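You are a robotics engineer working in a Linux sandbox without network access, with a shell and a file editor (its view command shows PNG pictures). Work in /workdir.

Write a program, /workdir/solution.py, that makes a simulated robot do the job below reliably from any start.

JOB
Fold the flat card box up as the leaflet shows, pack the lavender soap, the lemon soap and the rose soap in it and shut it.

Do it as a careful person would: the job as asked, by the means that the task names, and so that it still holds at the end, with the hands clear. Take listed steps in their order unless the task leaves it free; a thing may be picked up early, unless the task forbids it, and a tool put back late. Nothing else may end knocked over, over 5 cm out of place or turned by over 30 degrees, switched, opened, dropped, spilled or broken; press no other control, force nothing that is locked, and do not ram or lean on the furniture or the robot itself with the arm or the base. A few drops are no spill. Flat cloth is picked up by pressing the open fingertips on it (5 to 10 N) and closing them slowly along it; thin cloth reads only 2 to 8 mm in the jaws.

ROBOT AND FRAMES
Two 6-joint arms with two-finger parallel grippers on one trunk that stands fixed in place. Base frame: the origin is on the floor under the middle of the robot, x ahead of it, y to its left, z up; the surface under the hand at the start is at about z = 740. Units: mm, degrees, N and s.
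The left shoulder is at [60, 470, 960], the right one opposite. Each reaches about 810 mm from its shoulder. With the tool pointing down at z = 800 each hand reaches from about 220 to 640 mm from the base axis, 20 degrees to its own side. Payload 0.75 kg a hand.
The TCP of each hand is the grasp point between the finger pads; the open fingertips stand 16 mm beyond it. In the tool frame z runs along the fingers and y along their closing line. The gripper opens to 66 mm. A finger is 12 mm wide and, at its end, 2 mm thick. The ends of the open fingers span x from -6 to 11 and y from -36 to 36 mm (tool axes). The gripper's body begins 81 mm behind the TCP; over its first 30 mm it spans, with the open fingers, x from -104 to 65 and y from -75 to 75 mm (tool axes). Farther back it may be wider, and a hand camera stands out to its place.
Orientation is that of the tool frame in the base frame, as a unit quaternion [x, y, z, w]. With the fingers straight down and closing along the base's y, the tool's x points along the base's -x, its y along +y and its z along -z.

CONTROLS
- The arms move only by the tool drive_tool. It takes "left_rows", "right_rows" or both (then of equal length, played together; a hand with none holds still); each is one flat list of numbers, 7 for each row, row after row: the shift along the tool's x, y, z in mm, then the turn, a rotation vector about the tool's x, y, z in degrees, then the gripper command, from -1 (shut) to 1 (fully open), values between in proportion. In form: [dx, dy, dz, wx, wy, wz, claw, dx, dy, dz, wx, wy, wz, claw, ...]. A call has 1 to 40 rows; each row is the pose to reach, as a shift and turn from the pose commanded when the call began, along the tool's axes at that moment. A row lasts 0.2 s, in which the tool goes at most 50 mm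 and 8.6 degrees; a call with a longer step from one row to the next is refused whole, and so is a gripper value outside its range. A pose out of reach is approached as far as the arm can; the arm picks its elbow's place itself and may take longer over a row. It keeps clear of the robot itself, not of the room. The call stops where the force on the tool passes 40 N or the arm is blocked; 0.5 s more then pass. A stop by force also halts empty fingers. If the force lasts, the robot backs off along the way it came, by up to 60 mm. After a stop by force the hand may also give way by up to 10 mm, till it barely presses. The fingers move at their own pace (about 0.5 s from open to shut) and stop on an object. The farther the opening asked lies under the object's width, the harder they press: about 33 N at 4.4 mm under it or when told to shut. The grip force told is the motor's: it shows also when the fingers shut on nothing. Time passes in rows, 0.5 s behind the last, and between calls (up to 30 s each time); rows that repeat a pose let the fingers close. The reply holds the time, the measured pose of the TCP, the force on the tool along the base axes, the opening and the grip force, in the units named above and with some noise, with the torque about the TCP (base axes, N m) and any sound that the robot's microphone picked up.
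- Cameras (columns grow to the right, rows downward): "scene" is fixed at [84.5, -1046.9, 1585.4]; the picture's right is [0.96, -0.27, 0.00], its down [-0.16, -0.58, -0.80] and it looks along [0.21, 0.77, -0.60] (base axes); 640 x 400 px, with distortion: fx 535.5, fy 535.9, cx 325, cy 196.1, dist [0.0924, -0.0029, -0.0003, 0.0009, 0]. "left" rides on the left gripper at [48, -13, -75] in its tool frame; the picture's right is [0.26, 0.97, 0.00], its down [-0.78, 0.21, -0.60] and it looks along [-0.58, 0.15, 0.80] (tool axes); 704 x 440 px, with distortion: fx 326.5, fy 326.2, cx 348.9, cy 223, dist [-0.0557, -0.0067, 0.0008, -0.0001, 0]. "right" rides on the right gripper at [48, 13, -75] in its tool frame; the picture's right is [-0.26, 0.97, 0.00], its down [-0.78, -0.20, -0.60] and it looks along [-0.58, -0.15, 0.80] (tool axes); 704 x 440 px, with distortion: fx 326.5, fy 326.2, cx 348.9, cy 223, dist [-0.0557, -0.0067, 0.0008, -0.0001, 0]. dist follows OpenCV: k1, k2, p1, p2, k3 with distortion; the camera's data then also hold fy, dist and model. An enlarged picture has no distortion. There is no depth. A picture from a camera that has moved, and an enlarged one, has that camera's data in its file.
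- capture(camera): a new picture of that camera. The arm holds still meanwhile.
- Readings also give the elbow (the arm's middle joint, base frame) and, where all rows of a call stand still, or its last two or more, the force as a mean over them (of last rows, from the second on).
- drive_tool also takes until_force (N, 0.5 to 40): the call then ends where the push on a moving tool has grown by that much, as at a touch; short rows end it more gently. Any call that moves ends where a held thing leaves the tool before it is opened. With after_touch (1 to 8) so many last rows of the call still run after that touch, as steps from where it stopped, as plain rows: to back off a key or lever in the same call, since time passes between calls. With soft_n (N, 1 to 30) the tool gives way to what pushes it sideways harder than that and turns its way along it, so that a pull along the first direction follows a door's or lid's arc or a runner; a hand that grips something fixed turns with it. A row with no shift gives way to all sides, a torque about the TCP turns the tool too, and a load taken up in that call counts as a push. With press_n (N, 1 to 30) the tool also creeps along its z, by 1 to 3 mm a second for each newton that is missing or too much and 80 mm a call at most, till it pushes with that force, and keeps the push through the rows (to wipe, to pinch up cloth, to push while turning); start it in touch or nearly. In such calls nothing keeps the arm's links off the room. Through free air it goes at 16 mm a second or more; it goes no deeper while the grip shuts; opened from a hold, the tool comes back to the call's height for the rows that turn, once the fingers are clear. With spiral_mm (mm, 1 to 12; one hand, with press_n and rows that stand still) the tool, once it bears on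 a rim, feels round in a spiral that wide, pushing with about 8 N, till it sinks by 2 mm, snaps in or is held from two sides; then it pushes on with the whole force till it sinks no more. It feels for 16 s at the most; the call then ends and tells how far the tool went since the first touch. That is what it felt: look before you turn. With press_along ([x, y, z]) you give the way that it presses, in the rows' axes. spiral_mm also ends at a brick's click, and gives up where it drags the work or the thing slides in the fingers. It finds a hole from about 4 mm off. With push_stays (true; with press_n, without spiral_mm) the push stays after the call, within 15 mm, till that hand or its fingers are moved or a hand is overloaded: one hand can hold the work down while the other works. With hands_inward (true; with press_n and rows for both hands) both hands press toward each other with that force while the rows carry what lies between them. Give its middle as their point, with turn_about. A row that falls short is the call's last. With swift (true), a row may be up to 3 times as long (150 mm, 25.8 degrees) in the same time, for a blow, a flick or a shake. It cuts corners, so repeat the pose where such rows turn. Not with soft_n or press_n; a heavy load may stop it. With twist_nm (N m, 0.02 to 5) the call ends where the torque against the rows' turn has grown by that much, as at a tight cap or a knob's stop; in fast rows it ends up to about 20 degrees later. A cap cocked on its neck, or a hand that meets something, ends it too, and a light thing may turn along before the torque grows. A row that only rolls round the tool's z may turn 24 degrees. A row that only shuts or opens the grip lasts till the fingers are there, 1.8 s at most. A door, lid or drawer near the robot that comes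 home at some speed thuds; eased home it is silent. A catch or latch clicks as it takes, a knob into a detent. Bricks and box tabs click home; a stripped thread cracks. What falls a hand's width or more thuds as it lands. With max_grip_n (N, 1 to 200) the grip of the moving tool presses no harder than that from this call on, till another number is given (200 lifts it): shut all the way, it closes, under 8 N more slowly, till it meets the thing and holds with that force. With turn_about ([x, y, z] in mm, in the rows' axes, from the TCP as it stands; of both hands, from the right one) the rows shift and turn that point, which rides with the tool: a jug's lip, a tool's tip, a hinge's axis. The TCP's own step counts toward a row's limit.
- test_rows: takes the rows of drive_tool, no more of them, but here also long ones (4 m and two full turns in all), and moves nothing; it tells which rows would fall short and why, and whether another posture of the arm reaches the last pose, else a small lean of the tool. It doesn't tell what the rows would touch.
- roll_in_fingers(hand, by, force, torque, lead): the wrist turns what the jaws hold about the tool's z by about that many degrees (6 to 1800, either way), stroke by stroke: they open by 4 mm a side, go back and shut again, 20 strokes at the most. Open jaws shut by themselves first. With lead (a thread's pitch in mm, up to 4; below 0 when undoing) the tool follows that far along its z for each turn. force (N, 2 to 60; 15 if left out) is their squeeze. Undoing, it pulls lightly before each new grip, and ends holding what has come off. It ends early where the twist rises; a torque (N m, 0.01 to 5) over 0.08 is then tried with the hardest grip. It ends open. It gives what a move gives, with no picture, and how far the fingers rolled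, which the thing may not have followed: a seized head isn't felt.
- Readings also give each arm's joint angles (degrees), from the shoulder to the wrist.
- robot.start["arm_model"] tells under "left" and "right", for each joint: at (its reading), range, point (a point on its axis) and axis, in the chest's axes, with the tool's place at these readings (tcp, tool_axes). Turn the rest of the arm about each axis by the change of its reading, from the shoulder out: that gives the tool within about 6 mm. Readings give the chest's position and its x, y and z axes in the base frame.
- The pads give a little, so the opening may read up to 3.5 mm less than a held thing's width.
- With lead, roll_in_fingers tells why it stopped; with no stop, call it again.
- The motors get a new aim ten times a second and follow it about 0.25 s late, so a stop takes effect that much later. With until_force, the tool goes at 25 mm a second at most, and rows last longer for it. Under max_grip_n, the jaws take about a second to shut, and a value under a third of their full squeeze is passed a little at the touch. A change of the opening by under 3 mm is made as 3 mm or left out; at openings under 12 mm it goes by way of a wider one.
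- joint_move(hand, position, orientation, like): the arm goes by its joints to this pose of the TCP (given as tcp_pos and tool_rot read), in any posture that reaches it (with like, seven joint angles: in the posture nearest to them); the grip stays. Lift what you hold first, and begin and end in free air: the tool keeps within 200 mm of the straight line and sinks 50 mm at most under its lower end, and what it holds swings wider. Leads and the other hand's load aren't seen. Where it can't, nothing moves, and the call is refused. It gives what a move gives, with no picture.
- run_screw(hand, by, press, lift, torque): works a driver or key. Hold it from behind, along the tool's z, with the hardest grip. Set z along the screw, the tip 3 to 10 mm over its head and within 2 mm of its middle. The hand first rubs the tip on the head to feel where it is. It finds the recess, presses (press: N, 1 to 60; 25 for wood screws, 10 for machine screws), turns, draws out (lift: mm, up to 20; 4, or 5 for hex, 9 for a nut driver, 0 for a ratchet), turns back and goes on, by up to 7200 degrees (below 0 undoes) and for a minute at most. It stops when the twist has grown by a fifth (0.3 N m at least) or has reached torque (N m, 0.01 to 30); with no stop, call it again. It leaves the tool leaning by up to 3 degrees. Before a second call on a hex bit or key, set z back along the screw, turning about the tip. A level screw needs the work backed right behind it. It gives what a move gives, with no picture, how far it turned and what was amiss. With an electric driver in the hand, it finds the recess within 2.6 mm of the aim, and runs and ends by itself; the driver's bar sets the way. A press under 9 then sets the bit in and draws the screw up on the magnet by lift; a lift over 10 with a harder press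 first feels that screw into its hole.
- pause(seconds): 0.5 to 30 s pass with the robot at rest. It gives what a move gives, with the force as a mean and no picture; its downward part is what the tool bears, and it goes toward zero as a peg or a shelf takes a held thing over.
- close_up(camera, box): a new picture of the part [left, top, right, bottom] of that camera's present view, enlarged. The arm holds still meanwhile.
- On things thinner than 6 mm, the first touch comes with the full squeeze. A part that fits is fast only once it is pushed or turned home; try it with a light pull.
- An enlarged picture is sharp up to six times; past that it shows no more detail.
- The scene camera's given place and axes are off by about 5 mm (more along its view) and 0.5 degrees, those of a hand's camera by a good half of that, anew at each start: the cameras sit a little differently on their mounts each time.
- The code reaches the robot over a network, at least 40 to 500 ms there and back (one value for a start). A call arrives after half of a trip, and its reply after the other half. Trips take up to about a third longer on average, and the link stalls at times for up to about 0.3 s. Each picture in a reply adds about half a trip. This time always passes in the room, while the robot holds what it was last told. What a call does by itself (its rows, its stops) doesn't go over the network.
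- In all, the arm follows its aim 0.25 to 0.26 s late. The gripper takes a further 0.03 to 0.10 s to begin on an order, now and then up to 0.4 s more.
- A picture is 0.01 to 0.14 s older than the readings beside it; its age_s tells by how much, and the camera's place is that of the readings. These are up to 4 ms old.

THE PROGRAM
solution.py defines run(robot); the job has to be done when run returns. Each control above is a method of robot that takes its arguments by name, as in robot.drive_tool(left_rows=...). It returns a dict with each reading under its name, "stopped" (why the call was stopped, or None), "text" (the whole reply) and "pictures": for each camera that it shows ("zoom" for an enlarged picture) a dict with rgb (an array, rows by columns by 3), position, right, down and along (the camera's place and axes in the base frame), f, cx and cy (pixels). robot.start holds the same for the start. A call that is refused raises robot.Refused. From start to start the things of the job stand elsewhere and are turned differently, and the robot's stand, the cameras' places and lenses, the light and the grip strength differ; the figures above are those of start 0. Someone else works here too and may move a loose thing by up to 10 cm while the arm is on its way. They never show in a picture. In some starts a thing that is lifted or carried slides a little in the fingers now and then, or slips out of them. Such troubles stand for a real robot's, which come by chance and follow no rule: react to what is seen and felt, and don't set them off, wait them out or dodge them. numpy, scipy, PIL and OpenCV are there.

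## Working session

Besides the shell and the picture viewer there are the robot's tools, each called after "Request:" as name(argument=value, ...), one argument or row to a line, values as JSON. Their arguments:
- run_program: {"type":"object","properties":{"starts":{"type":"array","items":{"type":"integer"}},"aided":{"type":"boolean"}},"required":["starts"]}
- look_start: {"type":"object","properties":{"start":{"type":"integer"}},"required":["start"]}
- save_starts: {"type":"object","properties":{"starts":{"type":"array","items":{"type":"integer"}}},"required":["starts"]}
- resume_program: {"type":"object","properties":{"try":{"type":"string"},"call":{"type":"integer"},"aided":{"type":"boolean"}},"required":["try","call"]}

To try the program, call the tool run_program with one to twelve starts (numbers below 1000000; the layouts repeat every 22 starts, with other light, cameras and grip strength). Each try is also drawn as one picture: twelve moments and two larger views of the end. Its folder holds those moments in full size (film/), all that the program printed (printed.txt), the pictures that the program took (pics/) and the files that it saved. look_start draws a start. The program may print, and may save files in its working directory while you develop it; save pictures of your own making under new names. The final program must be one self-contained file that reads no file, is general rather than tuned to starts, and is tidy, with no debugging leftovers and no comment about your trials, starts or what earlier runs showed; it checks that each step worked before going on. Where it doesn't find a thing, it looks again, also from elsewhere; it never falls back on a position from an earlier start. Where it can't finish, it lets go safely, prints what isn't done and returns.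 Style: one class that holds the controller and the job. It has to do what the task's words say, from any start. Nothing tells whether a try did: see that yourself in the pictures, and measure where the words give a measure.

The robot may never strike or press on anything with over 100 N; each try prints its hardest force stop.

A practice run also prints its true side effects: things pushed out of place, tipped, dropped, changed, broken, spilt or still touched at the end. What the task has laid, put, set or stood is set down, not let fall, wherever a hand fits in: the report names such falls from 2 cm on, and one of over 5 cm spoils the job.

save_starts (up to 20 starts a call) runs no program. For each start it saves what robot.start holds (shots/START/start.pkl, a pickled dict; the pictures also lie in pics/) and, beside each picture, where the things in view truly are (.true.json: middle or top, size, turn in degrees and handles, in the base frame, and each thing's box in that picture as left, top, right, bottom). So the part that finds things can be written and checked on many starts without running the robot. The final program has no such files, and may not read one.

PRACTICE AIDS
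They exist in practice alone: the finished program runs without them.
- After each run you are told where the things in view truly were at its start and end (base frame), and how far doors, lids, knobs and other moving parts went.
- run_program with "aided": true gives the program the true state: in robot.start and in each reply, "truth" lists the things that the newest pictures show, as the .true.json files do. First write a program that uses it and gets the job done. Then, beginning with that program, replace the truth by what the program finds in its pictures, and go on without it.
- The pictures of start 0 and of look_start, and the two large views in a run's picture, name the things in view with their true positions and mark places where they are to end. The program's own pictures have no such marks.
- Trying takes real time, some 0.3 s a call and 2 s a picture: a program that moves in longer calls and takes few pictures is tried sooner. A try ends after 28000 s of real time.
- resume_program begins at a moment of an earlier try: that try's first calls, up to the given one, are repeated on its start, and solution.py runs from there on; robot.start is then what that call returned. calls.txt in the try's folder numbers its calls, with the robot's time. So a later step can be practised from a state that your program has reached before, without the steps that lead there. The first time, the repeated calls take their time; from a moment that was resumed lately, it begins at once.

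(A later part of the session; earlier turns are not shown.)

```bash
cd /workdir && ls && wc -l src/*.py
```

```text
__pycache__
body.py
build.sh
cal1.pkl
cal1.py
cal2.py
cal3.py
cal4.py
cal5.py
ctl.py
dev.py
devj.py
dry.py
ed.py
exp.py
exp_front.py
feas.py
flat.py
kfit.py
kin.py
last.sh
old_drag.txt
ov.py
pics
r.sh
runs
shots
soapt.py
sol.py
solution.py
src
start0
sumr.py
tools.py
v
  215 src/1_geo.py
  294 src/2_ctl.py
  240 src/3_vis.py
  199 src/4_plan.py
  116 src/5_fold.py
   80 src/6_move.py
  132 src/7_pack.py
 1276 total
```

```bash
cd /workdir && cat src/1_geo.py src/2_ctl.py
```

```text
"""Folds a flat card box as its leaflet shows, packs three soaps in it and shuts it.

Poses are 4 x 4 matrices in mm, angles are in degrees. The box's own frame lies under the middle
of its floor, with y toward the front wall and z up.
"""
import heapq
import re
from collections import namedtuple
from itertools import product

import cv2
import numpy as np
from scipy.ndimage import distance_transform_edt, map_coordinates
from scipy.optimize import least_squares
from scipy.spatial.transform import Rotation


def rotation(axis, degrees):
    c, s = np.cos(np.radians(degrees)), np.sin(np.radians(degrees))
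    i, j = (axis + 1) % 3, (axis + 2) % 3
    m = np.zeros(np.shape(degrees) + (4, 4))
    m[..., 3, 3] = m[..., axis, axis] = 1
    m[..., i, i] = m[..., j, j] = c
    m[..., j, i], m[..., i, j] = s, -s
    return m


def rx(degrees):
    return rotation(0, degrees)


def ry(degrees):
    return rotation(1, degrees)


def rz(degrees):
    return rotation(2, degrees)


def shift(x, y, z):
    m = np.eye(4)
    m[:3, 3] = x, y, z
    return m


inv = np.linalg.inv


def apply(pose, points):
    return np.asarray(points, float) @ np.swapaxes(pose[..., :3, :3], -1, -2) + (
        pose[..., None, :3, 3] if np.ndim(points) > 1 else pose[..., :3, 3])


def unit(v):
    return v / (np.linalg.norm(v, axis=-1, keepdims=True) + 1e-9)


def to_vector(pose):
    """A pose as shift and rotation vector."""
    return np.r_[pose[:3, 3], Rotation.from_matrix(pose[:3, :3]).as_rotvec(degrees=True)]


def to_pose(vector):
    pose = shift(*vector[:3])
    pose[:3, :3] = cv2.Rodrigues(np.radians(vector[3:6]))[0]
    return pose


def blend(a, b, t):
    return a @ to_pose(t * to_vector(inv(a) @ b))


def heading(v):
    return np.degrees(np.arctan2(v[..., 1], v[..., 0]))


def pointing(azimuth, tilt, roll):
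    """The tool's orientation when it points down, tilted toward an azimuth."""
    return rz(azimuth) @ ry(180 - tilt) @ rz(roll)


def distance_map(blocked):
    """Each square's distance from the blocked ones, below zero among them."""
    return (distance_transform_edt(~blocked) - distance_transform_edt(blocked)) * CELL


# The arms.
HANDS = ('left', 'right')
OTHER = {'left': 'right', 'right': 'left'}
SIGN = {'left': -1, 'right': 1}
SHOULDER = {'left': np.array([60, 470, 960.]), 'right': np.array([60, -470, 960.])}
UPPER_ARM, FOREARM, WRIST = (59.55, 0, 300), 300, 199.7
JOINT_MIN = np.array([-175, -104, 2, -175, -105, -175.])
JOINT_MAX = np.array([175, 70, 178, 175, 126, 175.])
JOINT_FRICTION = np.array([.23, .75, .55, .2, .2, .4])      # degrees by which a joint trails
JOINT_STIFFNESS = np.array([1.33, 4.3, 3.7, 1.05, 1.25, .5])  # N m per degree
PLATE_FRONT, PLATE_BOTTOM, PLATE_TOP = 171, 773, 833        # the plate that carries the arms
TIP = np.array([2.5, 0, 16.])                               # between the fingertips, tool frame
OPEN = 66.

# Spheres (x, y, z, radius) that fill a finger and the rest of a hand, in the tool frame.
FINGER = np.array([(2.5, 1.5, 12, 4), (-.5, 3.5, 5, 4.5), (5.5, 3.5, 5, 4.5), (-3, 6, -5, 6), (7, 6, -5, 6),
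                   (-6, 9, -16, 8), (9, 9, -16, 8), (-10, 12, -28, 10), (12, 12, -28, 10),
                   (-14, 15, -42, 12), (15, 15, -42, 12), (-17, 16, -58, 13), (17, 16, -58, 13)])
PALM = np.array([(x, y, -90, 18) for x in (-7, 7) for y in (-61, -37, -12, 12, 37, 61)]
                + [(55, -13, -86, 18), (55, 13, -86, 18), (32, 0, -103, 22), (-92, 0, -118, 35),
                   (-52, 0, -122, 24), (-4, -14, -115, 33), (-4, 14, -115, 33)])
CUFF = np.array([(0, 0, z, 38) for z in (-152, -180, -205)])
FINGERS = np.stack([FINGER, FINGER * [1, -1, 1, 1]], 1).reshape(-1, 4)
SLEEVE = np.array([(0, 0, z, 36) for z in range(0, FOREARM, 45)])      # in the forearm's frame
ARM = np.array([(0, 0, 190, 42), (0, 0, 245, 42), (0, 0, 300, 42)])     # in the upper arm's frame
RADII = np.vstack([FINGERS, PALM, CUFF, SLEEVE, ARM])[:, 3]

# The table, and a map of it in small squares.
TABLE, TALLEST, CELL = 740., 280., 5.
MAP = np.stack(np.meshgrid(np.arange(-100, 900, CELL), np.arange(-800, 800, CELL), TABLE, indexing='ij'), -1)[:, :, 0]

# The card: each panel with its parent, its hinge's middle, the heading from the hinge to the
# panel's far edge, and its outline, all as they lie in the flat blank.
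CARD = 3.
Panel = namedtuple('Panel', 'parent hinge heading outline')


def both_halves(half):
    return half + [(-x, y) for x, y in reversed(half)]


def mirrored_pair(name, parent, hinge, head, outline):
    return {name + end: Panel(parent and parent.replace('*', end), (s * hinge[0], hinge[1]),
                              90 + s * (head - 90), [(s * x, y) for x, y in outline[::s]])
            for end, s in (('+', 1), ('-', -1))}


PANELS = {
    'floor': Panel(None, (0, 0), 0, both_halves([(91.5, -96.5), (91.5, 96.5)])),
    **mirrored_pair('side', 'floor', (91.5, 0), 0, [(91.5, -93), (139.2, -93), (139.2, 93), (91.5, 93)]),
    **mirrored_pair('front ear', 'side*', (115, 93), 90,
                    [(94.3, 93), (137.3, 93), (137.3, 133.3), (127.2, 153.2), (94.3, 153.2)]),
    **mirrored_pair('back ear', 'side*', (115, -93.5), -90,
                    [(94.3, -148), (127.3, -148), (137.3, -128), (137.3, -93), (94.3, -93)]),
    'front wall': Panel('floor', (0, 96.5), 90, both_halves([(92.5, 96.5), (92.5, 144.5)])),
    'wall top': Panel('front wall', (0, 144.5), 90, both_halves([(88.7, 144.5), (88.5, 151.5)])),
    'inner wall': Panel('wall top', (0, 151.5), 90, both_halves([
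        (88.4, 151.5), (85.9, 197.3), (67.7, 197.3), (66, 200.3), (34, 200.3), (32.3, 197.3)])),
    'back wall': Panel('floor', (0, -96.5), -90, both_halves([(91.3, -145), (91.3, -96.5)])),
    'lid': Panel('back wall', (0, -145), -90, both_halves([(87.5, -327), (87.5, -145)])),
    **mirrored_pair('wing', 'lid', (87.3, -240), 0,
                    [(87.5, -319.8), (126.7, -304.8), (126.7, -194.5), (121.8, -184), (116.1, -174),
                     (110, -165), (103, -157.2), (95, -151.9), (87.5, -150.3)]),
    'flap': Panel('lid', (0, -327), -90, both_halves([(70.3, -366.6), (81.5, -327)])),
}
NAMES = list(PANELS)
# A hinge's frame has x toward the panel's far edge and y along the crease.
HINGE = {n: shift(*p.hinge, CARD / 2) @ rz(p.heading) for n, p in PANELS.items()}
LOCAL = {n: apply(inv(HINGE[n]), [(x, y, CARD / 2) for x, y in p.outline]) for n, p in PANELS.items()}
LENGTH = {n: LOCAL[n][:, 0].max() for n in NAMES}
EXTENT = np.array([[LOCAL[n].min(0), LOCAL[n].max(0)] for n in NAMES])
LINK = {n: inv(HINGE[p.parent]) @ HINGE[n] for n, p in PANELS.items() if p.parent}
# Panels that hang on one another, and how much each crease bends while the first stays below ELASTIC degrees.
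CHAINS = {'front wall': {'front wall': 1, 'wall top': .9, 'inner wall': .85},
          'back wall': {'back wall': 1, 'lid': .85, 'flap': .2}}
ELASTIC = 12.
INNER_EDGE = 45.8       # the inner wall's length beside its tabs
FLOOR_SPOTS = list(product(range(-60, 61, 30), repeat=2))


def rim_samples():
    """Points along the panels' edges: panel number, point, direction along the edge and out of it."""
    found = []
    for number, name in enumerate(NAMES):
        for a, b in zip(LOCAL[name], np.roll(LOCAL[name], -1, 0)):
            along = unit(b - a)
            found += [(number, a + along * t, along, np.cross(along, [0, 0, 1]))
                      for t in np.arange(2.5, np.linalg.norm(b - a) - 2, 4)]
    return [np.array(column) for column in zip(*found)]


RIM_PANEL, RIM_POINT, RIM_ALONG, RIM_OUT = rim_samples()

# The soaps: their size, the board's thickness, and the hue of their ends against their white band,
# as a heading in the plane of red over green and blue over green.
SOAP, BOARD = np.array([75, 46, 22.]), 10.
SLOTS = [shift(x, y, CARD + SOAP[2]) @ rz(turn) for x, y, turn in (
    (-48, -42, 90), (48, -42, 90), (0, 38, 0), (0, 28, 90), (0, 30, 60), (0, 30, 120), (-20, 30, 90), (20, 30, 90),
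    (-30, 38, 0), (30, 38, 0), (0, -42, 90))]
HUES = {'lavender': 59, 'lemon': -85, 'rose': 12}

# A picture without distortion, its camera, and its pixels sorted by colour.
View = namedtuple('View', 'rgb lens pose warmth table card')
# A waypoint: the tool's pose, the opening, and the force that the fingertips are to exert.
Way = namedtuple('Way', 'pose gap force', defaults=[(0., 0., 0.)])
# A waypoint in the box's frame, with its speed (none: a rest), the hinges' angles there, the
# direction in which a lag is to be made up by more force, the limit of the jaws' squeeze, and the
# angle by which the other hand tips the box forward meanwhile.
Key = namedtuple('Key', 'pose gap force speed angles track squeeze tip',
                 defaults=[(0., 0., 0.), 60., {}, None, 200., 0.])
# A step: its optional lists of keys, each with the spots to hold the floor at (none: the box is held
# by a wall), and the panels that move.
Step = namedtuple('Step', 'options moving')
# One way of doing a step: the working hand and its keys, and how the other hand holds the card.
Plan = namedtuple('Plan', 'margin hand keys hold pinch')
UP = np.array([0, 0, 1.])


def tip_at(point, orientation, gap=0., finger=0):
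    """The tool's pose that puts one fingertip (+1 or -1), or the spot between them, at a point."""
    pose = orientation.copy()
    pose[..., :3, 3] = point - orientation[..., :3, :3] @ (TIP + [0, finger * gap / 2, 0])
    return pose


class Trouble(Exception):
    """A step could not be made as planned."""


class BoxPacker:
    """The controller of the two arms and the job."""

    def __init__(self, robot):
        self.robot = robot
        self.joints = {}                                    # as read
        self.read(robot.start)
        self.offset = {h: np.zeros(6) for h in HANDS}       # true joint angles less those read
        self.mount0 = {h: inv(self.fk(h, self.joints[h])) @ self.camera_pose(robot.start['pictures'][h])
                       for h in HANDS}
        self.mount = dict(self.mount0)
        self.optics = {h: (self.lens(robot.start['pictures'][h]), robot.start['pictures'][h]['rgb'].shape[1::-1])
                       for h in HANDS}
        self.aim = dict(self.joints)                        # where the joints are wanted
        self.commanded = {h: self.fk(h, self.joints[h]) for h in HANDS}
        self.slip = {h: np.zeros(6) for h in HANDS}         # which way each joint moved last
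        self.gap = {h: OPEN for h in HANDS}
        self.force = {h: np.zeros(3) for h in HANDS}
        self.holding = {}                                   # the poses in which hands hold the card
        self.pinching = dict.fromkeys(HANDS, False)         # whether they do so by a wall
        self.box = shift(0, 0, TABLE)
        self.angles = dict.fromkeys(NAMES, 0.)
        self.room = self.tall = None
        self.soaps = {}                                     # the poses of their tops, as last seen
        self.packed = {}                                    # the same in the box's frame, once they lie in it
        self.random = np.random.default_rng(0)

    # ------------------------------------------------------------------ kinematics

    @staticmethod
    def links(hand, q):
        """The frames of the six joints and of the tool."""
        s = SIGN[hand]
        frames = [shift(*SHOULDER[hand]) @ rz(s * q[..., 0])]
        for step in (ry(q[..., 1]), shift(*UPPER_ARM) @ ry(q[..., 2]), shift(0, 0, FOREARM) @ rz(s * q[..., 3]),
                     ry(q[..., 4]), rz(s * q[..., 5]), shift(0, 0, WRIST)):
            frames.append(frames[-1] @ step)
        return frames

    def fk(self, hand, q):
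        return self.links(hand, q)[-1]

    @staticmethod
    def ik(hand, pose):
        """Joint angles with the elbow up and the wrist bent down; NaN where out of reach."""
        s, upper = SIGN[hand], np.linalg.norm(UPPER_ARM)
        wrist = pose[..., :3, 3] - pose[..., :3, 2] * WRIST - SHOULDER[hand]
        cos = ((wrist ** 2).sum(-1) - upper ** 2 - FOREARM ** 2) / (2 * upper * FOREARM)
        bend = np.arccos(np.where(abs(cos) <= 1, cos, np.nan))
        crank = np.arctan2(UPPER_ARM[0], UPPER_ARM[2])
        q2 = np.degrees(np.arctan2(np.hypot(wrist[..., 0], wrist[..., 1]), wrist[..., 2]) - crank
                        - np.arctan2(FOREARM * np.sin(bend), upper + FOREARM * np.cos(bend)))
        q3 = np.degrees(bend + crank)
        w = ry(-q2 - q3) @ rz(-heading(wrist)) @ pose
        return np.stack([s * heading(wrist), q2, q3, s * heading(w[..., :2, 2]),
                         np.degrees(np.arccos(np.clip(w[..., 2, 2], -1, 1))),
                         s * heading(w[..., 2, :2] * [-1, 1])], -1)

    def yielding(self, hand, q, force):
        """How far the soft joints give under a force that the fingertips exert."""
        frames, s = self.links(hand, q), SIGN[hand]
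        axes = np.stack([k * f[..., :3, i] for f, i, k in zip(frames, (2, 1, 1, 2, 1, 2), (s, 1, 1, s, 1, s))], -2)
        arms = apply(frames[-1], TIP)[..., None, :] - np.stack([f[..., :3, 3] for f in frames[:6]], -2)
        return (np.cross(axes, arms) * np.asarray(force)[..., None, :]).sum(-1) / 1000 / JOINT_STIFFNESS

    @staticmethod
    def sag(q):
        return np.array([0, -.43 - np.sin(np.radians(q[1] + 11.2)), -.55, 0, 0, 0])

    def tool(self, hand):
        """Where the tool truly is."""
        return self.fk(hand, self.joints[hand] + self.offset[hand])

    def wanted(self, hand):
        return self.aim[hand] + self.offset[hand]

    # ------------------------------------------------------------------ driving the arms

    def read(self, reply):
        self.reply = reply
        for hand in HANDS:
            coarse = np.delete(np.array(reply[hand + '_joint angles'], float), 2)
            pose = shift(*reply[hand + '_tcp_pos'])
            pose[:3, :3] = Rotation.from_quat(reply[hand + '_tool_rot']).as_matrix()
            fine = self.ik(hand, pose)
            self.joints[hand] = fine if abs(fine - coarse).max() < 1 else coarse

    def settle(self, hand, q):
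        """Commands true joint angles outright, so that the commanded pose is known again."""
        q = q - self.offset[hand]
        pose = self.fk(hand, q + self.sag(q))
        self.read(self.robot.joint_move(hand=hand, position=list(pose[:3, 3]), like=list(np.insert(q, 2, 0)),
                                        orientation=list(Rotation.from_matrix(pose[:3, :3]).as_quat())))
        self.commanded[hand], self.aim[hand], self.force[hand] = pose, q, np.zeros(3)
        self.slip[hand] = np.clip((q - self.joints[hand]) / JOINT_FRICTION, -1, 1)

    def move(self, paths, speed=60., turn=30., **options):
        """Moves each hand in straight lines through its waypoints, all hands in step."""
        now = {h: Way(self.fk(h, self.wanted(h)), self.gap[h], self.force[h]) for h in paths}
        rows = []
        for k in range(max(map(len, paths.values()))):
            goal = {h: path[min(k, len(path) - 1)] for h, path in paths.items()}
            steps = 1
            for h in paths:
                d = to_vector(inv(now[h].pose) @ goal[h].pose)
                steps = max(steps, 5 * np.linalg.norm(d[:3]) / speed, 5 * np.linalg.norm(d[3:]) / turn,
                            abs(goal[h].gap - now[h].gap) / 20,
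                            np.linalg.norm(np.subtract(goal[h].force, now[h].force)) / 2.5)
            for t in np.linspace(0, 1, int(np.ceil(steps - .01)) + 1)[1:]:
                rows.append({h: (self.ik(h, blend(now[h].pose, goal[h].pose, t)),
                                 now[h].gap + t * (goal[h].gap - now[h].gap),
                                 now[h].force + t * np.subtract(goal[h].force, now[h].force)) for h in paths})
            now = goal
        self.play(rows, **options)

    def play(self, rows, **options):
        """Drives through rows of (true joint angles, opening, force), making up for sag, friction and give."""
        hands = list(rows[0])
        if not all(((q > JOINT_MIN) & (q < JOINT_MAX)).all() for row in rows for q, _, _ in row.values()):
            raise Trouble('a move is out of reach')
        goals = []
        for row in rows:
            goals.append({})
            for h, (true, self.gap[h], self.force[h]) in row.items():
                q = true - self.offset[h]
                self.slip[h] = np.clip(self.slip[h] + (q - self.aim[h]) / .08, -1, 1)
                self.aim[h] = q
                goals[-1][h] = self.fk(h, q + self.sag(q) + JOINT_FRICTION * self.slip[h]
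                                       + self.yielding(h, true, self.force[h])), self.gap[h]
        while goals:
            goals = self.drive(goals, options)

    def drive(self, goals, options):
        """Sends as many rows of (commanded pose, opening) as one call takes, and returns the others."""
        hands, last, rows = list(goals[0]), self.commanded, []
        for goal in goals:
            d = np.array([to_vector(inv(last[h]) @ goal[h][0]) for h in hands])
            parts = int(max(np.linalg.norm(d[:, :3], axis=1).max() / 48, np.linalg.norm(d[:, 3:], axis=1).max() / 8.3))
            rows += [{h: (blend(last[h], goal[h][0], t), goal[h][1]) for h in hands}
                     for t in np.linspace(0, 1, parts + 2)[1:]]
            last = {h: goal[h][0] for h in hands}
        flat = {h + '_rows': [round(float(v), 4) for row in rows[:40] for v in
                              (*to_vector(inv(self.commanded[h]) @ row[h][0]), np.clip(2 * row[h][1] / OPEN - 1, -1, 1))]
                for h in hands}
        self.read(self.robot.drive_tool(**flat, **options))
        why = self.reply['stopped'] or next((v for k, v in self.reply.items() if 'out of reach' in k), None)
        if not why:
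            self.commanded.update({h: rows[:40][-1][h][0] for h in hands})
            return rows[40:]
        self.commanded.update({h: self.fk(h, self.joints[h]) for h in hands})
        if slipped := re.search(r'row (\d+).*left the tool', why):
            return rows[int(slipped[1]):] or rows[-1:]
        for h in hands:
            self.aim[h], self.force[h] = self.joints[h], np.zeros(3)
        raise Trouble(why)

    # ------------------------------------------------------------------ keeping clear

    def panel_frames(self, box=None, **angles):
        """Each panel's frame: its hinge's frame, turned with the panel."""
        angles = {**self.angles, **angles}
        frames = {'floor': (self.box if box is None else box) @ HINGE['floor']}
        for name in NAMES[1:]:
            frames[name] = frames[PANELS[name].parent] @ LINK[name] @ ry(-angles[name])
        return frames

    def spheres(self, hand, q, gap):
        """Centres and radii of spheres that fill an arm: fingers, palm, then the links."""
        frames = self.links(hand, q)
        own = np.vstack([FINGERS, PALM, CUFF])
        spread = np.zeros((len(own), 3))
        spread[:len(FINGERS), 1] = np.sign(FINGERS[:, 1]) / 2
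        centres = apply(frames[-1], own[:, :3] + spread * np.asarray(gap)[..., None, None])
        return np.concatenate([centres, apply(frames[2], SLEEVE[:, :3]), apply(frames[1], ARM[:, :3])], -2), RADII

    def off_robot(self, hand, q):
        """How far an arm keeps from the robot's plate and its own shoulder."""
        centres, radii = self.spheres(hand, q, OPEN)
        ahead = centres[..., 0] - PLATE_FRONT
        above = np.maximum(centres[..., 2] - PLATE_TOP, PLATE_BOTTOM - centres[..., 2])
        plate = np.hypot(np.maximum(ahead, 0), np.maximum(above, 0)) + np.minimum(np.maximum(ahead, above), 0) - 6
        shoulder = np.linalg.norm(centres - np.clip(centres, SHOULDER[hand] - 130 * UP, SHOULDER[hand]), axis=-1) - 90
        return (np.minimum(plate, shoulder) - radii).min(-1)

    def clearance(self, hand, q, gap, panels=None, tips=0):
        """How far an arm keeps from the robot, the table, things on it and the given panels.

        So many spheres at the fingers' ends may touch the table and the panels."""
        centres, radii = self.spheres(hand, q, gap)
        height = centres[..., 2] - self.box[2, 3]
        room = np.maximum(self.lookup(self.tall, centres) + np.maximum(height - 60, 0) / 4, height - TALLEST)
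        room[..., tips:] = np.minimum(room, height)[..., tips:]
        for pose in self.soaps.values():
            room[..., tips:] = np.minimum(room, self.off_soap(pose, centres))[..., tips:]
        for name, frame in (panels or {}).items():
            local, (low, high) = apply(inv(frame), centres[..., tips:, :]), EXTENT[NAMES.index(name)]
            room[..., tips:] = np.minimum(room[..., tips:], np.linalg.norm(
                local - np.clip(local, low, high), axis=-1) - CARD / 2)
        return np.minimum((room - radii).min(-1), self.off_robot(hand, q))

    @staticmethod
    def off_soap(top, points):
        return np.linalg.norm(np.maximum(abs(apply(inv(top), points) + SOAP[2] / 2 * UP) - SOAP / 2, 0), axis=-1)

    @staticmethod
    def between(a, b, links_only=False):
        """The room between the spheres of two arms."""
        a, b = a.astype(np.float32), b.astype(np.float32)
        square = (a ** 2).sum(-1)[..., None] + (b ** 2).sum(-1)[..., None, :] - 2 * a @ np.swapaxes(b, -1, -2)
        room = np.sqrt(np.maximum(square, 0)) - (RADII + RADII[:, None]).astype(np.float32)
        if links_only:
            room[..., :len(FINGERS) + len(PALM), :len(FINGERS) + len(PALM)] = np.inf
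        return room.min((-1, -2))

    def apart(self, hand, q, gap):
        """How far an arm keeps from the other one."""
        other = OTHER[hand]
        return self.between(self.spheres(hand, q, gap)[0], self.spheres(other, self.wanted(other), self.gap[other])[0])

    @staticmethod
    def ease(q):
        """How far joint angles keep from their limits and from awkward postures, scaled to compare with mm."""
        low, high = np.array([-120, -90, 26, -140, 14, -172]), np.array([120, 68, 172, 140, 122, 172])
        return np.nan_to_num((np.minimum(q - low, high - q) * [2, 4, 1.5, 1, 1.2, 2]).min(-1), nan=-99)

    def travel(self, hand, way):
        """Takes a free hand to a waypoint by a path in joint space that touches nothing."""
        panels, start, goal = self.panel_frames(), self.wanted(hand), self.ik(hand, way.pose)

        def room(q, gap):
            return np.minimum(self.clearance(hand, q, gap, panels), self.apart(hand, q, gap))

        if self.gap[hand] != way.gap and room(start, way.gap) < min(12, room(start, self.gap[hand]) - 1):
            gap = self.gap[hand]
        else:
            gap = way.gap
        ends = room(np.array([start, goal]), gap) - 3
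        nodes = [start, goal, self.ik(hand, self.park_pose(hand))]
        for q, rise in product((start, goal), (50, 110, 200)):
            nodes.append(self.ik(hand, shift(0, 0, rise) @ self.fk(hand, q)))
        nodes = np.array(nodes)
        nodes = np.vstack([nodes, nodes[self.random.integers(len(nodes), size=120)]
                           + self.random.normal(size=(120, 6)) * [15, 15, 15, 15, 15, 50]])
        usable = (self.ease(nodes) > 0) & (room(nodes, gap) > 20)
        usable[:2] = True
        nodes = nodes[usable]

        def free(a, b):
            q = np.linspace(nodes[a], nodes[b], int(abs(nodes[a] - nodes[b]).max() / 2) + 3)
            middles = self.fk(hand, q)[:, :3, 3]
            needed = np.min([end + np.linalg.norm(middles - self.fk(hand, nodes[i])[:3, 3], axis=1) / 8
                             for i, end in enumerate(ends)], axis=0)
            return (room(q, gap) > np.minimum(needed, 20)).all()

        def length(a, b):
            return np.linalg.norm((nodes[a] - nodes[b]) * [2, 2, 1.5, 1, 1, 1]) + 10

        queue, seen = [(0., 0., [0])], set()
        while queue:
            _, cost, path = heapq.heappop(queue)
            if path[-1] in seen or len(path) > 1 and not free(*path[-2:]):
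                continue
            if path[-1] == 1:
                break
            seen.add(path[-1])
            for n in set(range(len(nodes))) - seen:
                more = cost + length(path[-1], n)
                heapq.heappush(queue, (more + length(n, 1), more, path + [n]))
        else:
            raise Trouble(f'the {hand} hand finds no free path')
        rows = []
        for a, b in zip(nodes[path], nodes[path[1:]]):
            poses = self.fk(hand, np.linspace(a, b, 11))
            d = np.array([to_vector(step) for step in inv(poses[:-1]) @ poses[1:]])
            steps = max(np.linalg.norm(d[:, :3], axis=1).max() / 4.2, np.linalg.norm(d[:, 3:], axis=1).max() / .75)
            rows += [*np.linspace(a, b, int(steps) + 2)[1:], b]
        self.play([{hand: (q, gap, np.zeros(3))} for q in rows] + [{hand: (goal, way.gap, np.zeros(3))}])

    @staticmethod
    def park_pose(hand):
        return shift(340, -440 * SIGN[hand], 1060) @ pointing(10 * SIGN[hand], 0, 0)

    def park(self, *hands):
        """Takes hands out of the way, the higher one first."""
        for hand in sorted(hands, key=lambda hand: -self.tool(hand)[2, 3]):
            if abs(self.wanted(hand) - self.ik(hand, self.park_pose(hand))).max() > 1:
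                self.travel(hand, Way(self.park_pose(hand), self.gap[hand]))

    @staticmethod
    def lookup(grid, points):
        """A map's values under points."""
        index = np.moveaxis(np.nan_to_num(points[..., :2] - MAP[0, 0, :2]), -1, 0) / CELL
        return map_coordinates(grid, index, order=1, mode='nearest')
```

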